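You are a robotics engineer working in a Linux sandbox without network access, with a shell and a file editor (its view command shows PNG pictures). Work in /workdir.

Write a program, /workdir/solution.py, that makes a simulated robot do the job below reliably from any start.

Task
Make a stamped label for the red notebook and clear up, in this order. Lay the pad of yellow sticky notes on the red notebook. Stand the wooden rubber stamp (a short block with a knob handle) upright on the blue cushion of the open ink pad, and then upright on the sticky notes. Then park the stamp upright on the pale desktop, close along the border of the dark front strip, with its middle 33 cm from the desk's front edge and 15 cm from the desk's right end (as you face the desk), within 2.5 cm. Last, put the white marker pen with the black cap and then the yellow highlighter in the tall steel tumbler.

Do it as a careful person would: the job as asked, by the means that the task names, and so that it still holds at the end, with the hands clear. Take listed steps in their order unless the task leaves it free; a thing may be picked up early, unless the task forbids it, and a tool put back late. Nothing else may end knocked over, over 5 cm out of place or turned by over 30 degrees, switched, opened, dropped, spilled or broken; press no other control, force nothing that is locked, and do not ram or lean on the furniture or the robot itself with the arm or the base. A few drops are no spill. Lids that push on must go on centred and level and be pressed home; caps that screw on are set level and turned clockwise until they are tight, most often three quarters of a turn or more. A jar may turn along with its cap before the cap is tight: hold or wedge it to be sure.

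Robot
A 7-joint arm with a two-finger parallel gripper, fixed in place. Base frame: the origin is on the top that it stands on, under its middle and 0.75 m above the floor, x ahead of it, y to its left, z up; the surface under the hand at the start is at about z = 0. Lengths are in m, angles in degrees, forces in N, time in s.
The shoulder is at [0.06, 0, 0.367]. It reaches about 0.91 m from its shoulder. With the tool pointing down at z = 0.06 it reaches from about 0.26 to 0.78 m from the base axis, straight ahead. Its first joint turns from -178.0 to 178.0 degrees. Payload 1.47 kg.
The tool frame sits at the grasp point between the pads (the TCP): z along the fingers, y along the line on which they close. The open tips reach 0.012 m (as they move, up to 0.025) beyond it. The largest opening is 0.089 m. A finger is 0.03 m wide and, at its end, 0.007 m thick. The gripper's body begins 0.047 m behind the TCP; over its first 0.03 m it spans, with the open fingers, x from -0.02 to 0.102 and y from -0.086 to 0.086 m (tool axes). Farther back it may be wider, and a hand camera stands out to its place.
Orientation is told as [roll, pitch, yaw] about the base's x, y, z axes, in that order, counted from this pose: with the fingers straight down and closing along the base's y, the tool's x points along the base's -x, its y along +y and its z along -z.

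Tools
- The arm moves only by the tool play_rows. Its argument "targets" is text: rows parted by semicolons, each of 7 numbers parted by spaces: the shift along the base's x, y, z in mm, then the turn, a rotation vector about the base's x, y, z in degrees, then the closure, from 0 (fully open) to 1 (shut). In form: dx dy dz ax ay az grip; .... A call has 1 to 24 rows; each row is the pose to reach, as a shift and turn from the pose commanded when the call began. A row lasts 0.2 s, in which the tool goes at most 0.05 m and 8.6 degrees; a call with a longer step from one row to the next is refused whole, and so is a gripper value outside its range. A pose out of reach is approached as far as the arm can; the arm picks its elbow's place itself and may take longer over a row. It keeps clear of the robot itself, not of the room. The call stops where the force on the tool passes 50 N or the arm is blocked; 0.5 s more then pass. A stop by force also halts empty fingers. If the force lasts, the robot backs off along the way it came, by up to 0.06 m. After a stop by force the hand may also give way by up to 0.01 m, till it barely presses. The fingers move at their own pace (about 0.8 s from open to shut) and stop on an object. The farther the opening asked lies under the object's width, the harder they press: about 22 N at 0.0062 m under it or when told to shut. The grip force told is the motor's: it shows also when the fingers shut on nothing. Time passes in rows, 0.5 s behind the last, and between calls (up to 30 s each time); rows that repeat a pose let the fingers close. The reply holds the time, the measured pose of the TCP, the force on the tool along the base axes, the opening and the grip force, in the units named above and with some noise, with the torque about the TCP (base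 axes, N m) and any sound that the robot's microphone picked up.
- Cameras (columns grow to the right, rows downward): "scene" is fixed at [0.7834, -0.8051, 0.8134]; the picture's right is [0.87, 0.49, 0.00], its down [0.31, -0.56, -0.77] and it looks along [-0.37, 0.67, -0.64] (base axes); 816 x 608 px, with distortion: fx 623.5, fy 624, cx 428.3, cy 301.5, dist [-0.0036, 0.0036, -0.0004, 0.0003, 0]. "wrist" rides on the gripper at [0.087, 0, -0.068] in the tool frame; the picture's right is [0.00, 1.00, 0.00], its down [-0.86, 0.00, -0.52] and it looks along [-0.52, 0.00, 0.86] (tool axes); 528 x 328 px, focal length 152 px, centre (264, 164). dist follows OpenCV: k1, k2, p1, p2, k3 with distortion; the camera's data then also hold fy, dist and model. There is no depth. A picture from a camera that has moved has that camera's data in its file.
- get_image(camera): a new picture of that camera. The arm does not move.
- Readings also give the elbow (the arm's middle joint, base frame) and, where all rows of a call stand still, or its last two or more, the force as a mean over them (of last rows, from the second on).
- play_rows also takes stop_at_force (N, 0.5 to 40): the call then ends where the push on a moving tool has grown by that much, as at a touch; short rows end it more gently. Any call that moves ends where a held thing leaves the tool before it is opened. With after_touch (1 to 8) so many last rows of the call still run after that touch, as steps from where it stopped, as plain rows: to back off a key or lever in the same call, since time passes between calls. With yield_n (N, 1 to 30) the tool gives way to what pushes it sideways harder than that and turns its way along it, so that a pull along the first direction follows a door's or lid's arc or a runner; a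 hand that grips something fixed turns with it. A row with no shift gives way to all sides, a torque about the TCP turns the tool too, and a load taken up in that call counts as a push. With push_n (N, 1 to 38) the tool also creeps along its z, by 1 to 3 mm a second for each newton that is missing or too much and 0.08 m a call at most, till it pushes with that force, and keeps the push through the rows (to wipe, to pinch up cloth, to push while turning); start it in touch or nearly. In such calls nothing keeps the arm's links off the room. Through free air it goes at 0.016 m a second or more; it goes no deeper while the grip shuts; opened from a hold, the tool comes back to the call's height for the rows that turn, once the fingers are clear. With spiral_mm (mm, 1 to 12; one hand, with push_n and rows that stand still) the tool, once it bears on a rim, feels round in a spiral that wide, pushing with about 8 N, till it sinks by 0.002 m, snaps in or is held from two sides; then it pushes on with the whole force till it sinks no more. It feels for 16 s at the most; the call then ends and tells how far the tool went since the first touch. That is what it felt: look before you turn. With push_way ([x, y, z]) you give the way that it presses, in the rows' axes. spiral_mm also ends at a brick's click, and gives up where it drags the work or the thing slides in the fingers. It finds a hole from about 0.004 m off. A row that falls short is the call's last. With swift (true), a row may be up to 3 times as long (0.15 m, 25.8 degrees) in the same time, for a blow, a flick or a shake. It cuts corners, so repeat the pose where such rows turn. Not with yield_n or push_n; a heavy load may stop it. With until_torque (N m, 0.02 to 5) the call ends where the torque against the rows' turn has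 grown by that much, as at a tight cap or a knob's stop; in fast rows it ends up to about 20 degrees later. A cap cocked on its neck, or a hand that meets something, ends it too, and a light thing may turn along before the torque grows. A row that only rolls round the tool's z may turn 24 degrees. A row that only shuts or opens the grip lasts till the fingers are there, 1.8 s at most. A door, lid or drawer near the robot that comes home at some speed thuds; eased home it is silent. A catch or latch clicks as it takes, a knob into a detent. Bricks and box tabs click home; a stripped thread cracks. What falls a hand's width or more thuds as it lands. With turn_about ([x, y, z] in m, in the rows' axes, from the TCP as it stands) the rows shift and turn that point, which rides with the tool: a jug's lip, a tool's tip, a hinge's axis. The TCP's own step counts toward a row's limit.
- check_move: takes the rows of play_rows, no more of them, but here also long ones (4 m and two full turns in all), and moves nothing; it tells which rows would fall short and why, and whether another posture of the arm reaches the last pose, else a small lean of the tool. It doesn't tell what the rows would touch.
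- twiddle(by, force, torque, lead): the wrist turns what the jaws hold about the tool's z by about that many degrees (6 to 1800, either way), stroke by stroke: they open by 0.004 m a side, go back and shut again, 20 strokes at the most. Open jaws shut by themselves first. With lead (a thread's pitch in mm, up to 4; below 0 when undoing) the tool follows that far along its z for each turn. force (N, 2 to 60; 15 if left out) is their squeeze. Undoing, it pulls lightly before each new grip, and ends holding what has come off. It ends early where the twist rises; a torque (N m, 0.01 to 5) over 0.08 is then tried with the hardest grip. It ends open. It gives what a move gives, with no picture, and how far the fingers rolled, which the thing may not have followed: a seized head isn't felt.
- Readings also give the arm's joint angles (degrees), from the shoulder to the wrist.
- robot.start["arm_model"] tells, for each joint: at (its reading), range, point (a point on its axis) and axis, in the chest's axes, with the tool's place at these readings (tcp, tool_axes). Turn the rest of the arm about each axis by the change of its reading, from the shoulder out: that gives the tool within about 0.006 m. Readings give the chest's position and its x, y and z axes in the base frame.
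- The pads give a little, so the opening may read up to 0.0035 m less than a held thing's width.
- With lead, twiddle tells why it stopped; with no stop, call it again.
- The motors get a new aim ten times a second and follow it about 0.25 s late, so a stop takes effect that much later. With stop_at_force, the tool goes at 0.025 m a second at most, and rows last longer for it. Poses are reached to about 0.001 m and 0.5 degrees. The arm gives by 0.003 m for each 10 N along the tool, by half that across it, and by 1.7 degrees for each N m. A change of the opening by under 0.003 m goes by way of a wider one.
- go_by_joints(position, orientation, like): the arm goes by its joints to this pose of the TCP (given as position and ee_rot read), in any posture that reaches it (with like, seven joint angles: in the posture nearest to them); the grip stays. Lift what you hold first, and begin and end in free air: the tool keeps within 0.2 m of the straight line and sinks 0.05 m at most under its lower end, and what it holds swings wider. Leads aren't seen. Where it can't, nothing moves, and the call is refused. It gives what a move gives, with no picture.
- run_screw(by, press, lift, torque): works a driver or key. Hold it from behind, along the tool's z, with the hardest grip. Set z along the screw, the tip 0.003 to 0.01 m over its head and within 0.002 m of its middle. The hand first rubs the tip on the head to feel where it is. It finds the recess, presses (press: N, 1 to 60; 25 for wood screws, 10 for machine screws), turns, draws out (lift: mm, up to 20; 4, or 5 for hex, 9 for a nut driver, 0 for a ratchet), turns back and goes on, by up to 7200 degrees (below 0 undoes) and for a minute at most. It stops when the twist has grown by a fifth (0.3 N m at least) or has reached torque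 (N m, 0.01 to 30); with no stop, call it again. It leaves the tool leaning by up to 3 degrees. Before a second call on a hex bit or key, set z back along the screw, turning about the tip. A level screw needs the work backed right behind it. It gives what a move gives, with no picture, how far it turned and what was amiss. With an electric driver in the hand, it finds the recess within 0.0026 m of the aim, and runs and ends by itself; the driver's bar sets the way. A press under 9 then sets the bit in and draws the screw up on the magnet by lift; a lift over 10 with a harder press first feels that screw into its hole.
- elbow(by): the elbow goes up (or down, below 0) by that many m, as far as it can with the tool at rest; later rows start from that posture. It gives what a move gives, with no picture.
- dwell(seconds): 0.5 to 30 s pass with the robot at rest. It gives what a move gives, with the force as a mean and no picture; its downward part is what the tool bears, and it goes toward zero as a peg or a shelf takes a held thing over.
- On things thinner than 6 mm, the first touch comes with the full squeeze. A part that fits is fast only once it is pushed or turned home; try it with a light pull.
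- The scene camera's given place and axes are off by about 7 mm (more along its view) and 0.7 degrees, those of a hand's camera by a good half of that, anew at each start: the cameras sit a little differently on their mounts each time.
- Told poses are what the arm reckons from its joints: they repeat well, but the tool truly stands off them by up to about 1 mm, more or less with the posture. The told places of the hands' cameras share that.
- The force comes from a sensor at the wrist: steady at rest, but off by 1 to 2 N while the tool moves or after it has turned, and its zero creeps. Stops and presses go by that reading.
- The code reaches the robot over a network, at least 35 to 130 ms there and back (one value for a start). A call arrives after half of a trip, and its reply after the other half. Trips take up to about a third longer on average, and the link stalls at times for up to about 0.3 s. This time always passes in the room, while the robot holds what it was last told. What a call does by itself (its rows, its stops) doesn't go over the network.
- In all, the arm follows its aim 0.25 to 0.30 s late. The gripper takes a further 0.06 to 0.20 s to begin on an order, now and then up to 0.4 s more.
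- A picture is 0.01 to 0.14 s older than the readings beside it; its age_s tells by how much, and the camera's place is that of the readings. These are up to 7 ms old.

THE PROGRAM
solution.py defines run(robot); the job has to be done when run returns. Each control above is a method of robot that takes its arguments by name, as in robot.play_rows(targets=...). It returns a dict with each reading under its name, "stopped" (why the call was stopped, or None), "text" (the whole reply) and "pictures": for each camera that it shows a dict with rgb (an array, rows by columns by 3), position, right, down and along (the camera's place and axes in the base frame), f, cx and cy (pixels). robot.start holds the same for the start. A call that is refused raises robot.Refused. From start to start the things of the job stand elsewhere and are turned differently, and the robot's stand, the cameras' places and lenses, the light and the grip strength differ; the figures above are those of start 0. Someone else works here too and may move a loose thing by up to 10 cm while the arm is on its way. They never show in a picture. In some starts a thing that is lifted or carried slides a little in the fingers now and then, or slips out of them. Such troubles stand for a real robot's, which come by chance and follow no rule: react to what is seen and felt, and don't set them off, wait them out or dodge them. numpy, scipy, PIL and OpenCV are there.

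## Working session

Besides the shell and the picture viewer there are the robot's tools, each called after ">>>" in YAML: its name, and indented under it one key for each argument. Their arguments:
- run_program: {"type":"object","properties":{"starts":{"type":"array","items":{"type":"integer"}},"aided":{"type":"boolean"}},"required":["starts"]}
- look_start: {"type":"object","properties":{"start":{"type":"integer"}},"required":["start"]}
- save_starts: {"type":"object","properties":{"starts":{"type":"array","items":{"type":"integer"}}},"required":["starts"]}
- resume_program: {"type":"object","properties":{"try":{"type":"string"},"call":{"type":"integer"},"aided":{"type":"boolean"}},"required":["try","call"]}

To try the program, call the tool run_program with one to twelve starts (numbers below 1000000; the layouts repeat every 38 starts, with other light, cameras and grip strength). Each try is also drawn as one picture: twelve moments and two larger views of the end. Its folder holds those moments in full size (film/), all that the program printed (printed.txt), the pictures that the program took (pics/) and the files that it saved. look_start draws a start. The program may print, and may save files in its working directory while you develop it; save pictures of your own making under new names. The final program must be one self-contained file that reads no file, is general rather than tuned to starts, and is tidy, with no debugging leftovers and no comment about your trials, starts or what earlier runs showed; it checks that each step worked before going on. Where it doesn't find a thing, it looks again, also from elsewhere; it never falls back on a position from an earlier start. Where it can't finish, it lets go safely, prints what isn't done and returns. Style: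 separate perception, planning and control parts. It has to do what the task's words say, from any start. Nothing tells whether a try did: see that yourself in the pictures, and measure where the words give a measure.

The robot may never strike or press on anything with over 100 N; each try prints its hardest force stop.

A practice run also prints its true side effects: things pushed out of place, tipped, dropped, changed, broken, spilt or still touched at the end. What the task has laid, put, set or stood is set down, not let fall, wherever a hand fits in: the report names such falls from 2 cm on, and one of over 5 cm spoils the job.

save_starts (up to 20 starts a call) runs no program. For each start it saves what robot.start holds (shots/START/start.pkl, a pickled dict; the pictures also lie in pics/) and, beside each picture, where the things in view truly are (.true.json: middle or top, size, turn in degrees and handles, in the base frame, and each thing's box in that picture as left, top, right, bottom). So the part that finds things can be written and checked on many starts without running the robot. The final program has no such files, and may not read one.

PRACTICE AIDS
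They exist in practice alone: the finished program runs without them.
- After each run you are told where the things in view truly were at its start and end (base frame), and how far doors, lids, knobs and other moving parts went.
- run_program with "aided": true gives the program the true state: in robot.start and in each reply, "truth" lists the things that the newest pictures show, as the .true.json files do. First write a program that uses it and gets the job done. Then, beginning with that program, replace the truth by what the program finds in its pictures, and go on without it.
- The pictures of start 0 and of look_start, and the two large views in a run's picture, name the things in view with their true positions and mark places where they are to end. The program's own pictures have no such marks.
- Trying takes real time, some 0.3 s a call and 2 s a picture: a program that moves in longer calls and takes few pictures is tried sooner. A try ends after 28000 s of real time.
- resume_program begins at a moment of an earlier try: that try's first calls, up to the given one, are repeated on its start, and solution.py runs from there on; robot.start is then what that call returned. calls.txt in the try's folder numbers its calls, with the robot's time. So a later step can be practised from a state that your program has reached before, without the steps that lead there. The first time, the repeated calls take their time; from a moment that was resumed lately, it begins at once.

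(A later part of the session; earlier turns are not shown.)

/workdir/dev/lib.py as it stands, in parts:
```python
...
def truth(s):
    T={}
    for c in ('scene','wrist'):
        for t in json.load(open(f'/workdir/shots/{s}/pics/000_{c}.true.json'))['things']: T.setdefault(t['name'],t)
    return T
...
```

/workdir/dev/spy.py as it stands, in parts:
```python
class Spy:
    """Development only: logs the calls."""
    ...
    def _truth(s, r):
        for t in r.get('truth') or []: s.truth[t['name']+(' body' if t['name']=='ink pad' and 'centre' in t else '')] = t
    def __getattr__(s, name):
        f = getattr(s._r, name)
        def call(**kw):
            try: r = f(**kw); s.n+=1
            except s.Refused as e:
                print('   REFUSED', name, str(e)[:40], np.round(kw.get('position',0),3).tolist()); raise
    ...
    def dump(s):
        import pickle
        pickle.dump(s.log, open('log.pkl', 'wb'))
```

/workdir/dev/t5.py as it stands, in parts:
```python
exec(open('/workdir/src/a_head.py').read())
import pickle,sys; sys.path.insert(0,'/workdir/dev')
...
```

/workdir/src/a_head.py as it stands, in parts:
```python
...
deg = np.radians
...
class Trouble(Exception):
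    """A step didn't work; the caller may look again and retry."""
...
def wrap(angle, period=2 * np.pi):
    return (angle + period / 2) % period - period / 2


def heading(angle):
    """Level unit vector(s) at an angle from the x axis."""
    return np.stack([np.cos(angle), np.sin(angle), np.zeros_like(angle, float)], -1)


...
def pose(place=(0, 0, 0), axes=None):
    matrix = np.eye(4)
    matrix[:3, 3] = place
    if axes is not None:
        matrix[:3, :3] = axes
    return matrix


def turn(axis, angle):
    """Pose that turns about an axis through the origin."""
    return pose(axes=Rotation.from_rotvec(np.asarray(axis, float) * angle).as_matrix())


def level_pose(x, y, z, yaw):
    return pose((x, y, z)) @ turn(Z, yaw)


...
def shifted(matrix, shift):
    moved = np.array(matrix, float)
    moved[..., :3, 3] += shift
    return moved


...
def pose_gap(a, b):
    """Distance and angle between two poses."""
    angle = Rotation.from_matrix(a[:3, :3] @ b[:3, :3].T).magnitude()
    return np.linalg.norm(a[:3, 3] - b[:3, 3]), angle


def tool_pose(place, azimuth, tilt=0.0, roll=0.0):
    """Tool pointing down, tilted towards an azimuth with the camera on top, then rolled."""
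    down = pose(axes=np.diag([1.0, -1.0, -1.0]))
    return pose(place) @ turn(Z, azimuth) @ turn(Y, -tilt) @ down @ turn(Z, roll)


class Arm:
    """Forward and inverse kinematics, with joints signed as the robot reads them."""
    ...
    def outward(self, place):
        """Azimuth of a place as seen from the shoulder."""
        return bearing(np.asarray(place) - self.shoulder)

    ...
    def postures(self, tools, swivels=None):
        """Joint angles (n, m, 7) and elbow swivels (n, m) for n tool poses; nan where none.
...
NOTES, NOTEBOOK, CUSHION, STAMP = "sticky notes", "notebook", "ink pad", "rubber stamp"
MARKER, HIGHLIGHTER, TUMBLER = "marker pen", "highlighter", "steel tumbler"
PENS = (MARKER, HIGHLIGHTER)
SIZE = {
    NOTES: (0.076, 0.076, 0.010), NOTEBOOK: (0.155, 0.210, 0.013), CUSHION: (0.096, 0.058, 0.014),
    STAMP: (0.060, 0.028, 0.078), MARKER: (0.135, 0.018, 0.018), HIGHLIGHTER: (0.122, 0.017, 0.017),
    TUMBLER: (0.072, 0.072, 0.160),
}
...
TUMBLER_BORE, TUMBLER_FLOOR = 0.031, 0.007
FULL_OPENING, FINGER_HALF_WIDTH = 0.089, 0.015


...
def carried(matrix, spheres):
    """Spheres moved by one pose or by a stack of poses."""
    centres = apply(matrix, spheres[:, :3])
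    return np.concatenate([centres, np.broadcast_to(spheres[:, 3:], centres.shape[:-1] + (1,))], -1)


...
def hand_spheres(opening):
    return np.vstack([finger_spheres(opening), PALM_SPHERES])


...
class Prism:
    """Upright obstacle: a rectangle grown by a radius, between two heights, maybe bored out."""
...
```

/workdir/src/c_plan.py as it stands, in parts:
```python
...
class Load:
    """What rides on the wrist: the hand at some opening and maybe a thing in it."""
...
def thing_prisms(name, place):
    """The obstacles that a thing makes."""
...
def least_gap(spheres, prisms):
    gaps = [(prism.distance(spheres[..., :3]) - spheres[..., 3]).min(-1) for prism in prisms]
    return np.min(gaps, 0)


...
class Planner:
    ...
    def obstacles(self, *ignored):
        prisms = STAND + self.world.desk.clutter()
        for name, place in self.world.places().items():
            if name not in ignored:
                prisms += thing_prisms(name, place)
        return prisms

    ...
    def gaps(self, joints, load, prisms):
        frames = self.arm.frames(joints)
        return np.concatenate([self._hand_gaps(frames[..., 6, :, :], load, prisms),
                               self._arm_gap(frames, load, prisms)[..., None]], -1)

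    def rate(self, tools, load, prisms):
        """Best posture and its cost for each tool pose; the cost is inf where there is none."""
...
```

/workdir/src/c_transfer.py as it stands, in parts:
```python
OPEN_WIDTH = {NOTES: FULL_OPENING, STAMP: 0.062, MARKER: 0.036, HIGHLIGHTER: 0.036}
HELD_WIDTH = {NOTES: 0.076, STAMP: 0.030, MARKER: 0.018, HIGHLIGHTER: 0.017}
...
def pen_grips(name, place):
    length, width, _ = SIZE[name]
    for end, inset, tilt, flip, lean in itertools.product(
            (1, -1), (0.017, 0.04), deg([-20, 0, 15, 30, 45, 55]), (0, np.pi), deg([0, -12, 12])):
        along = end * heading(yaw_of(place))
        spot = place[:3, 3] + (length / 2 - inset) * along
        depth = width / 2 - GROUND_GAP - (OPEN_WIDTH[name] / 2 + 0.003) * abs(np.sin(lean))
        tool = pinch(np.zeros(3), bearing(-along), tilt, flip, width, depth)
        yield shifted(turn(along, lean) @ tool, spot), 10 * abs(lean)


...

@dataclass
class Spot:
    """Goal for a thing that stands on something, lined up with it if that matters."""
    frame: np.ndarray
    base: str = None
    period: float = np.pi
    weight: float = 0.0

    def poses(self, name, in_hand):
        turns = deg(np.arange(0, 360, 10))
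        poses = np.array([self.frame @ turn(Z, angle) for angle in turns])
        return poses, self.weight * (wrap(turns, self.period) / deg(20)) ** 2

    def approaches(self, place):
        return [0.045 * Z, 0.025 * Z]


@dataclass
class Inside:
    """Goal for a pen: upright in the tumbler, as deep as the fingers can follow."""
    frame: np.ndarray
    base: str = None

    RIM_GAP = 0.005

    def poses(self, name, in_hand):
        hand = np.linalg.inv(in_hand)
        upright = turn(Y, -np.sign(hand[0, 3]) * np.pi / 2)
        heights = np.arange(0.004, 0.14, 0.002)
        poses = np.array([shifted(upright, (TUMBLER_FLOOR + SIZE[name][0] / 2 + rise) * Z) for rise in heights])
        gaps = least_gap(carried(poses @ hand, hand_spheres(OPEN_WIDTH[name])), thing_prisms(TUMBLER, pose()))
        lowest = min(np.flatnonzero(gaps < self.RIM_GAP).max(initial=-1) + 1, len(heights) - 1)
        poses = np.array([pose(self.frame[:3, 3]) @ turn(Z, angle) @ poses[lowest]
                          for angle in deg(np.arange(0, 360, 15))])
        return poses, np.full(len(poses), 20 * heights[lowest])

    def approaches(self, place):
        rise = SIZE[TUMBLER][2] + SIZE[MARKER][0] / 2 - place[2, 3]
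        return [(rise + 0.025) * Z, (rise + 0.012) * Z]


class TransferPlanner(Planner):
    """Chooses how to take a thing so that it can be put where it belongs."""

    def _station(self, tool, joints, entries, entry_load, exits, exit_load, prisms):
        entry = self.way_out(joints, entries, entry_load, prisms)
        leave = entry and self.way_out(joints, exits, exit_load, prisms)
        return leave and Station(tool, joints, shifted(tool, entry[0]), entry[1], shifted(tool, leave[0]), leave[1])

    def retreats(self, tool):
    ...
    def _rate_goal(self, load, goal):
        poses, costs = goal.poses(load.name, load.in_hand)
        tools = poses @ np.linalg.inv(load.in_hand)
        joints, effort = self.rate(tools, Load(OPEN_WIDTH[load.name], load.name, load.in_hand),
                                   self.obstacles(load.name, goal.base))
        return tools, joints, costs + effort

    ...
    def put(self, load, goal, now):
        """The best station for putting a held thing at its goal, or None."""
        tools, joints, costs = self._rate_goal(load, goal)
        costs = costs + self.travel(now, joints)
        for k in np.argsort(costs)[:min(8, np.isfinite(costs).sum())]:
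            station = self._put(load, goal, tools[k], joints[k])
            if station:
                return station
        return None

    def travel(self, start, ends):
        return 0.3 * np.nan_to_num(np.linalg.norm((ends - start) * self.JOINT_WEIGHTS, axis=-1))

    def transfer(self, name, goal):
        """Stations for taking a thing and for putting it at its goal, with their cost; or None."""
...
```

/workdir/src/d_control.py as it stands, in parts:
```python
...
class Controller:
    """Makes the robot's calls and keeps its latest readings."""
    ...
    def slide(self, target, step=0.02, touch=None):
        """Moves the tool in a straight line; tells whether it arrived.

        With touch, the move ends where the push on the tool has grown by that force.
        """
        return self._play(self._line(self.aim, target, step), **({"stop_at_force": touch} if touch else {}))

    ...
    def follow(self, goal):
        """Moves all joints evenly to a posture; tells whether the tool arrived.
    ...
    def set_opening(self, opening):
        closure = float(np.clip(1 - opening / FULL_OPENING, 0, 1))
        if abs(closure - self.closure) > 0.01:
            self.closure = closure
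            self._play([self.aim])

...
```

View /workdir/dev/v.jpg

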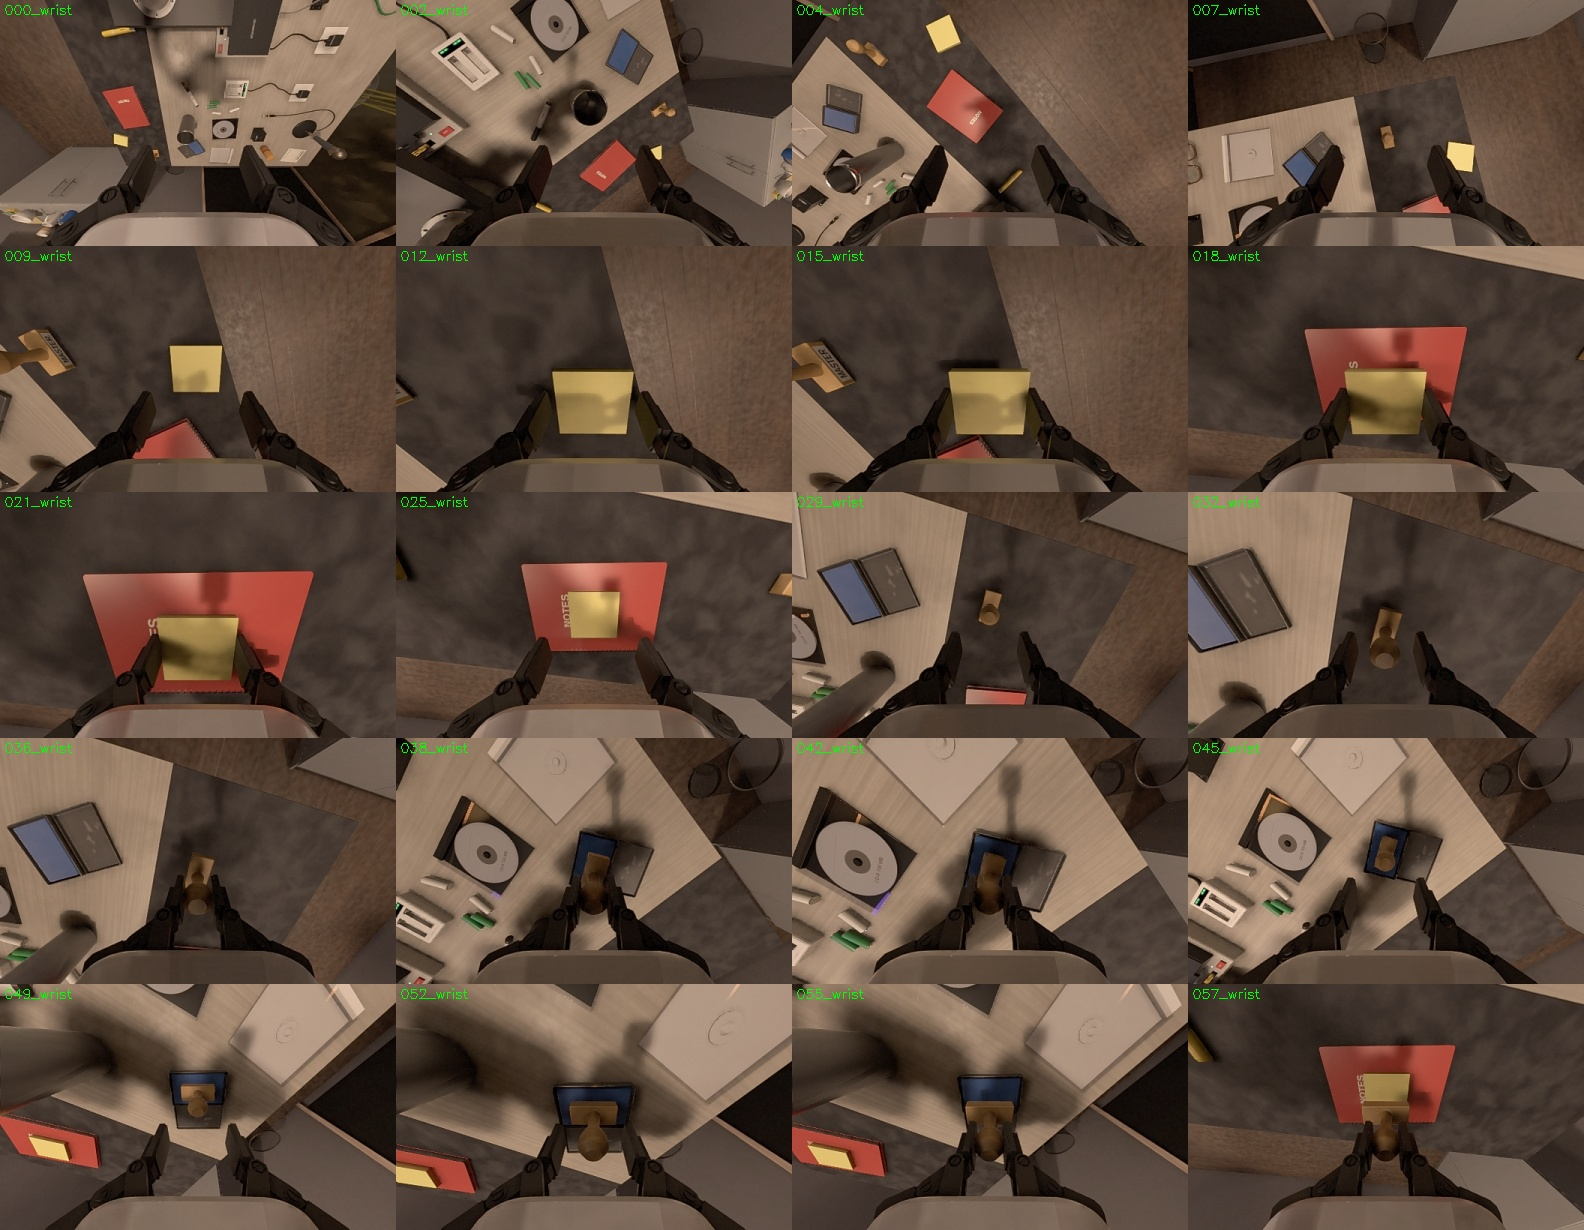

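View /workdir/dev/v2.jpg

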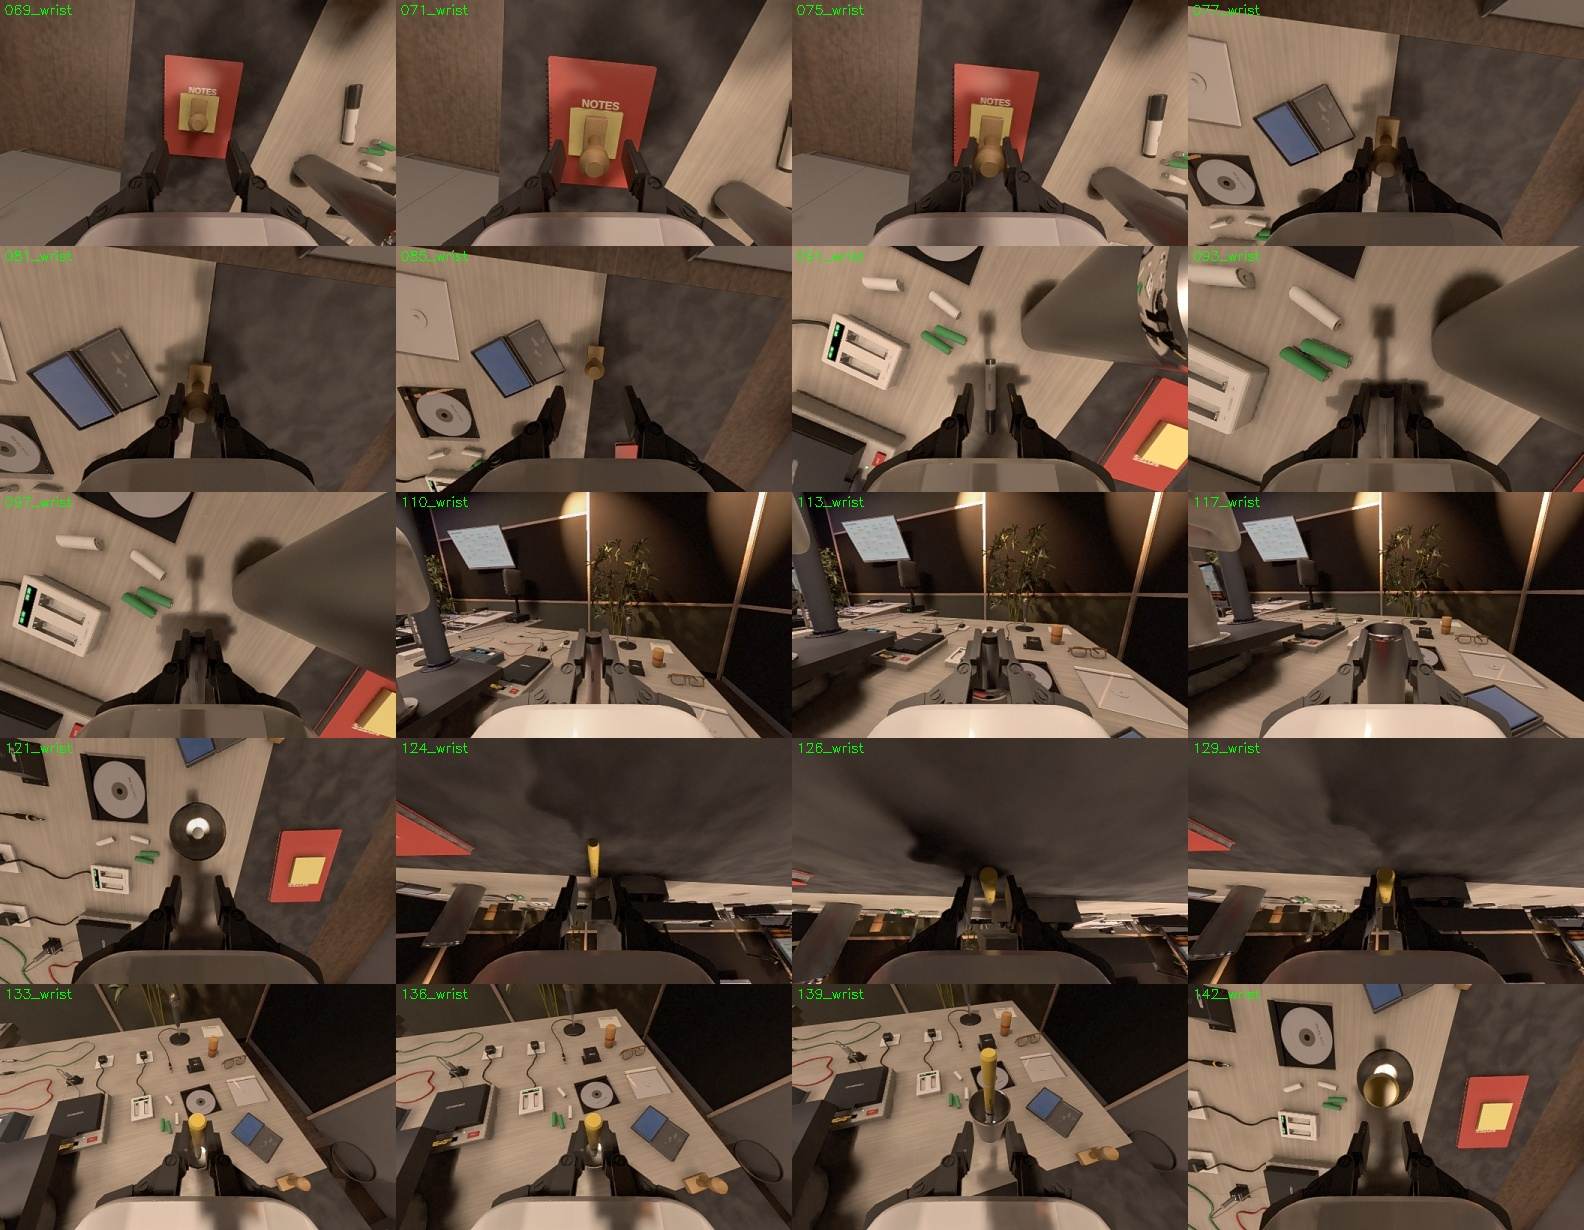

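```bash
cd /workdir && python - <<'EOF'
p='src/c_transfer.py'; s=open(p).read()
a=s.index('@dataclass\nclass Spot:'); b=s.index('class TransferPlanner')
s=s[:a]+'''@dataclass
class Spot:
    """Goal for a thing that is set down on another one (base) or on the desk (no base)."""
    base: str
    offset: np.ndarray
    tolerance: float
    period: float = np.pi
    alignment: float = 0.05

    def frame(self, places):
        return places[self.base] @ self.offset if self.base else self.offset

    @property
    def support(self):
        return self.base

    def poses(self, places, load):
        turns = deg(np.arange(0, 360, 10))
        poses = np.array([self.frame(places) @ turn(Z, angle) for angle in turns])
        return poses, self.alignment * (wrap(turns, self.period) / deg(20)) ** 2

    def approaches(self, place):
        return [0.05 * Z, 0.025 * Z]

    def holds(self, places, name):
        frame, place = self.frame(places), places[name]
        return np.linalg.norm((place - frame)[:2, 3]) < self.tolerance and place[2, 2] > np.cos(deg(12))


@dataclass
class Inside:
    """Goal for a pen: upright at one side of the tumbler, as deep as the fingers can follow."""
    side: float

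    base, support = TUMBLER, None
    OFFSET, LEAN, RIM_GAP = 0.013, deg(3), 0.006

    def poses(self, places, load):
        hand, way = np.linalg.inv(load.in_hand), heading(self.side)
        stand = pose(places[TUMBLER][:3, 3] + self.OFFSET * way + (TUMBLER_FLOOR + SIZE[load.name][0] / 2) * Z)
        stand = stand @ turn(np.cross(Z, way), self.LEAN)
        upright = turn(Y, -np.copysign(np.pi / 2, hand[0, 3]))
        poses = np.array([stand @ turn(Z, angle) @ upright for angle in deg(np.arange(0, 360, 15))])
        spheres = carried(poses @ hand, hand_spheres(OPEN_WIDTH[load.name]))
        rises, wall = np.arange(0.03, 0.12, 0.003), thing_prisms(TUMBLER, places[TUMBLER])
        barred = np.array([least_gap(spheres + (0, 0, rise, 0), wall) < self.RIM_GAP for rise in rises])
        rise = np.where(barred, rises[:, None] + 0.003, rises[0]).max(0)
        return shifted(poses, rise[:, None] * Z), 20 * rise

    def approaches(self, place):
        rise = SIZE[TUMBLER][2] + SIZE[MARKER][0] / 2 - place[2, 3]
        return [(rise + gap) * Z - 0.6 * self.OFFSET * heading(self.side) for gap in (0.03, 0.015)]


'''+s[b:]
s=s.replace("goal.poses(load.name, load.in_hand)","goal.poses(self.world.places(), load)").replace("self.obstacles(load.name, goal.base)","self.obstacles(load.name, goal.support)")
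s=s.replace("yield shifted(turn(along, lean) @ tool, spot), 10 * abs(lean)","yield shifted(turn(along, lean) @ tool, spot), 10 * abs(lean) + abs(tilt - deg(30)) + 0.2 * flip")
s=s.replace("    def travel(self, start, ends):","    def _effort(self, start, ends):").replace("self.travel(","self._effort(")
s+='''
    def lookouts(self, place, load, height):
        """Postures, best first, in which the wrist camera looks down at a place from a height."""
        out, tools, costs = self.arm.outward(place), [], []
        for swing, tilt, back, rise in itertools.product(
                deg([0, -45, 45, -90, 90, 180]), deg([25, 0, 45]), (0, 0.07, 0.14), (0, 0.06, 0.14)):
            tool = tool_pose((0, 0, 0), out + swing, tilt)
            eye = place + (height + rise) * Z - back * heading(out if self._is_far(place) else out + np.pi)
            tools.append(shifted(tool, eye - tool[:3, :3] @ WRIST_CAMERA))
            costs.append(0.3 * abs(swing) + abs(tilt - deg(25)) + 6 * back + 8 * rise)
        joints, effort = self.rate(np.array(tools), load, self.obstacles())
        costs = np.array(costs) + effort
        free = [k for k in np.argsort(costs) if np.isfinite(costs[k])]
        return [joints[k] for k in free[:30] if (self.gaps(joints[k], load, self.obstacles()) >= self.TRAVEL_GAPS).all()]

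    def _is_far(self, place):
        return np.linalg.norm((place - self.arm.shoulder)[:2]) > 0.4
'''
open(p,'w').write(s)
p='src/a_head.py'; s=open(p).read()
s=s.replace("FULL_OPENING, FINGER_HALF_WIDTH = 0.089, 0.015","FULL_OPENING, FINGER_HALF_WIDTH = 0.089, 0.015\nWRIST_CAMERA = np.array([0.087, 0, -0.068])")
open(p,'w').write(s)
EOF
cat > src/e_job.py <<'EOF'


# =============================================================================
# The job
# =============================================================================

class Job:
    """Carries out the steps, looking before and after each of them."""

    TRIES = 5
    TOUCH = 3.0

    def __init__(self, robot):
        self.arm = Arm(robot.start)
        self.control = Controller(robot, self.arm)
        self.world = World(robot, self.arm)
        self.planner = TransferPlanner(self.arm, self.world)

    # Moving

    @property
    def load(self):
        return Load(self.control.opening, self.world.held, self.world.in_hand)

    def check_hold(self):
        name = self.world.held
        if name and self.control.opening < 0.5 * HELD_WIDTH[name]:
            self.world.lose(self.control.tool)
            raise Trouble(f"the {name} slipped out of the fingers")

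    def expect(self, arrived):
        self.check_hold()
        if not arrived:
            raise Trouble(f"a move ended early: {self.control.readings['stopped']}")

    def travel(self, *postures):
        """Goes to the first of some postures to which there is a free way."""
        for joints in postures[:4]:
            route = self.planner.route(self.control.joints, joints, self.load, self.planner.obstacles())
            if route:
                for posture in route:
                    self.expect(self.control.follow(posture))
                return
        raise Trouble("there is no free way")

    # Looking

    def look(self, camera="wrist", seek=()):
        picture = self.control.picture(camera)
        return self.world.observe(camera, picture, self.control.joints, self.control.opening, seek)

    def look_down_at(self, name, height=0.2):
        place = self.world.places()[name][:3, 3] + SIZE[name][2] * Z
        self.travel(*self.planner.lookouts(place, self.load, height))
        return name in self.look(seek=[name])

    def survey(self):
        self.control.set_opening(FULL_OPENING)
        middle = self.arm.outward(np.mean([place[:3, 3] for place in self.world.places().values()], 0))
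        for swing, reach, height, tilt, roll in ((20, 0.42, 0.30, 15, -50), (-30, 0.42, 0.30, 15, 0), (0, 0.68, 0.24, 25, 0)):
            azimuth = middle + deg(swing)
            tool = tool_pose(self.arm.shoulder * X + reach * heading(azimuth) + height * Z, azimuth, deg(tilt), deg(roll))
            self.travel(self.planner.rate(tool[None], self.load, self.planner.obstacles())[0][0])
            self.look(seek=SIZE)
            if swing < 0:
                self.look("scene", seek=SIZE)

    def find(self, name):
        if not self.look_down_at(name):
            self.look("scene", seek=[name])
            if not self.look_down_at(name, 0.3):
                raise Trouble(f"the {name} isn't to be seen")

    def has_moved(self, name, before, distance, angle):
        shift, spin = pose_gap(before, self.world.places()[name])
        return shift > distance or (spin > angle and name != TUMBLER)

    # Handling

    def take(self, name, goal):
        for _ in range(self.TRIES):
            planned = self.world.places()[name]
            plan = self.planner.transfer(name, goal)
            if not plan:
                raise Trouble(f"there is no way to take the {name}")
            pick = plan[0]
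            self.control.set_opening(OPEN_WIDTH[name])
            self.travel(pick.entry_joints)
            self.look(seek=[name])
            if self.has_moved(name, planned, 0.012, deg(10)):
                continue
            seen = self.world.places()[name]
            correction = seen @ np.linalg.inv(planned)
            self.expect(self.control.slide(correction @ pick.entry))
            arrived = self.control.slide(correction @ pick.tool, touch=2 * self.TOUCH)
            self.look(seek=[name])
            if not arrived or self.has_moved(name, seen, 0.005, deg(8)):
                self.control.slide(correction @ pick.entry)
                continue
            self.control.set_opening(0)
            if abs(self.control.opening - HELD_WIDTH[name]) > 0.006:
                self.control.set_opening(OPEN_WIDTH[name])
                self.control.slide(correction @ pick.entry)
                continue
            self.world.take(name, self.control.tool)
            self.expect(self.control.slide(correction @ pick.exit))
            self.look()
            return
        raise Trouble(f"the {name} couldn't be taken")

    def bring(self, goal):
        """Carries the held thing to just above its goal; returns the station there."""
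        for _ in range(self.TRIES):
            station = self.planner.put(self.load, goal, self.control.joints)
            if not station:
                raise Trouble(f"there is no way to put down the {self.world.held}")
            distance, angle = pose_gap(self.control.tool, station.entry)
            if distance < 0.015 and angle < deg(8):
                self.expect(self.control.slide(station.entry))
                return station
            self.travel(station.entry_joints)
            self.look(seek=[goal.base])
            self.look("scene")
        raise Trouble(f"the {self.world.held} couldn't be lined up")

    def let_go(self, station):
        self.control.set_opening(OPEN_WIDTH[self.world.held])
        self.world.release(self.control.tool)
        self.expect(self.control.slide(shifted(self.control.aim, (station.exit - station.tool)[:3, 3])))

    def set_down(self, name, goal):
        self.take(name, goal)
        station = self.bring(goal)
        self.expect(self.control.slide(shifted(station.tool, 0.012 * Z)))
        self.control.slide(shifted(station.tool, -0.01 * Z), step=0.0015, touch=self.TOUCH)
        self.check_hold()
        self.let_go(station)
        self.look(seek=[name])
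        if not goal.holds(self.world.places(), name):
            raise Trouble(f"the {name} isn't where it should be")

    def stow(self, name, goal):
        self.find(TUMBLER)
        self.find(name)
        self.take(name, goal)
        station = self.bring(goal)
        arrived = self.control.slide(station.tool, step=0.004, touch=self.TOUCH)
        self.check_hold()
        print("   inserted", arrived)
        self.let_go(station)
        self.world.stow(name)

    def recover(self):
        if not self.world.held:
            self.look("scene", seek=SIZE)

    def attempt(self, action, name, goal):
        for _ in range(self.TRIES):
            try:
                return action(name, goal)
            except Trouble as trouble:
                print("Trouble:", trouble)
                if self.world.held:
                    raise
                self.recover()
        raise Trouble("too many tries")

    def run(self):
        self.survey()
        on = {name: pose(SIZE[name][2] * Z) for name in (NOTEBOOK, CUSHION, NOTES)}
        side = self.arm.outward(self.world.places()[TUMBLER][:3, 3])
        for action, name, goal in (
                (self.set_down, NOTES, Spot(NOTEBOOK, on[NOTEBOOK], 0.03, np.pi / 2)),
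                (self.set_down, STAMP, Spot(CUSHION, on[CUSHION], 0.015, np.pi, 1.0)),
                (self.set_down, STAMP, Spot(NOTES, on[NOTES], 0.015, np.pi / 2)),
                (self.set_down, STAMP, Spot(None, self.world.desk.parking(), 0.012, np.pi, 4.0)),
                (self.stow, MARKER, Inside(side)),
                (self.stow, HIGHLIGHTER, Inside(side + np.pi))):
            print(name)
            self.control.robot.watch = name
            self.attempt(action, name, goal)
        self.find(TUMBLER)
        self.look("scene")
EOF
cat > dev/stub.py <<'EOF'

class Desk0:
    def __init__(s,yaw): s.f=turn(Z,yaw)
    def clutter(s): return [Prism(s.f@pose((0,.67,0)),(2,.5),0,0,.05)]
    def inset(s,p): return (p@s.f[:3,:3])[...,1]+.4
    def parking(s): return s.f@pose((.72,-.07,0))
class World:
    def __init__(s,spy,arm):
        s.spy=spy; s.arm=arm; s.desk=Desk0(deg(spy.truth[STAMP]['yaw'])); s.gone=set(); s.held=None; s.in_hand=None; s.p={}; s.pull()
    def pull(s):
        for n,t in s.spy.truth.items():
            if n in SIZE:
                c=np.array(t.get('centre') or t['top'])
                z=c[2] if n in PENS else (0 if n==CUSHION else t['foot_top_z'][0])
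                s.p[n]=level_pose(c[0],c[1],z,deg(t['yaw']))
    def places(s): return {n:p for n,p in s.p.items() if n!=s.held and n not in s.gone}
    def observe(s,camera,picture,joints,opening,seek):
        s.pull(); return {t['name'] for t in s.spy.log[-1][2].get('truth') or []}
    def take(s,name,tool): s.held=name; s.in_hand=np.linalg.inv(tool)@s.p[name]
    def release(s,tool): s.p[s.held]=tool@s.in_hand; s.held=s.in_hand=None
    def lose(s,tool): s.held=s.in_hand=None
    def stow(s,name): s.gone.add(name)
def run(robot):
    robot=Spy(robot)
    try: Job(robot).run()
    except Trouble as t: print('GAVE UP',t)
    finally: robot.dump(); print('.'*3000)
EOF
python - <<'EOF'
p='/workdir/dev/spy.py'; s=open(p).read()
s=s.replace("""        for t in r.get('truth') or []: s.truth[t['name']+(' body' if t['name']=='ink pad' and 'centre' in t else '')] = t""","""        for t in r.get('truth') or []:
            n=t['name']+(' body' if t['name']=='ink pad' and 'centre' in t else ''); o=s.truth.get(n)
            if o and n in SIZE and n!=s.watch:
                a,b=np.array(o.get('centre') or o['top']),np.array(t.get('centre') or t['top'])
                if np.abs(a-b).max()>.004: print('   MOVED',n,a,o['yaw'],'->',b,t['yaw'])
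            s.truth[n] = t""")
open(p,'w').write(s)
EOF
cat src/a_head.py src/c_plan.py src/c_transfer.py src/d_control.py src/e_job.py dev/spy.py dev/stub.py > solution.py; sed -i "s/; print('.'\*3000)//" solution.py dev/stub.py
```

```text
(no output)
```

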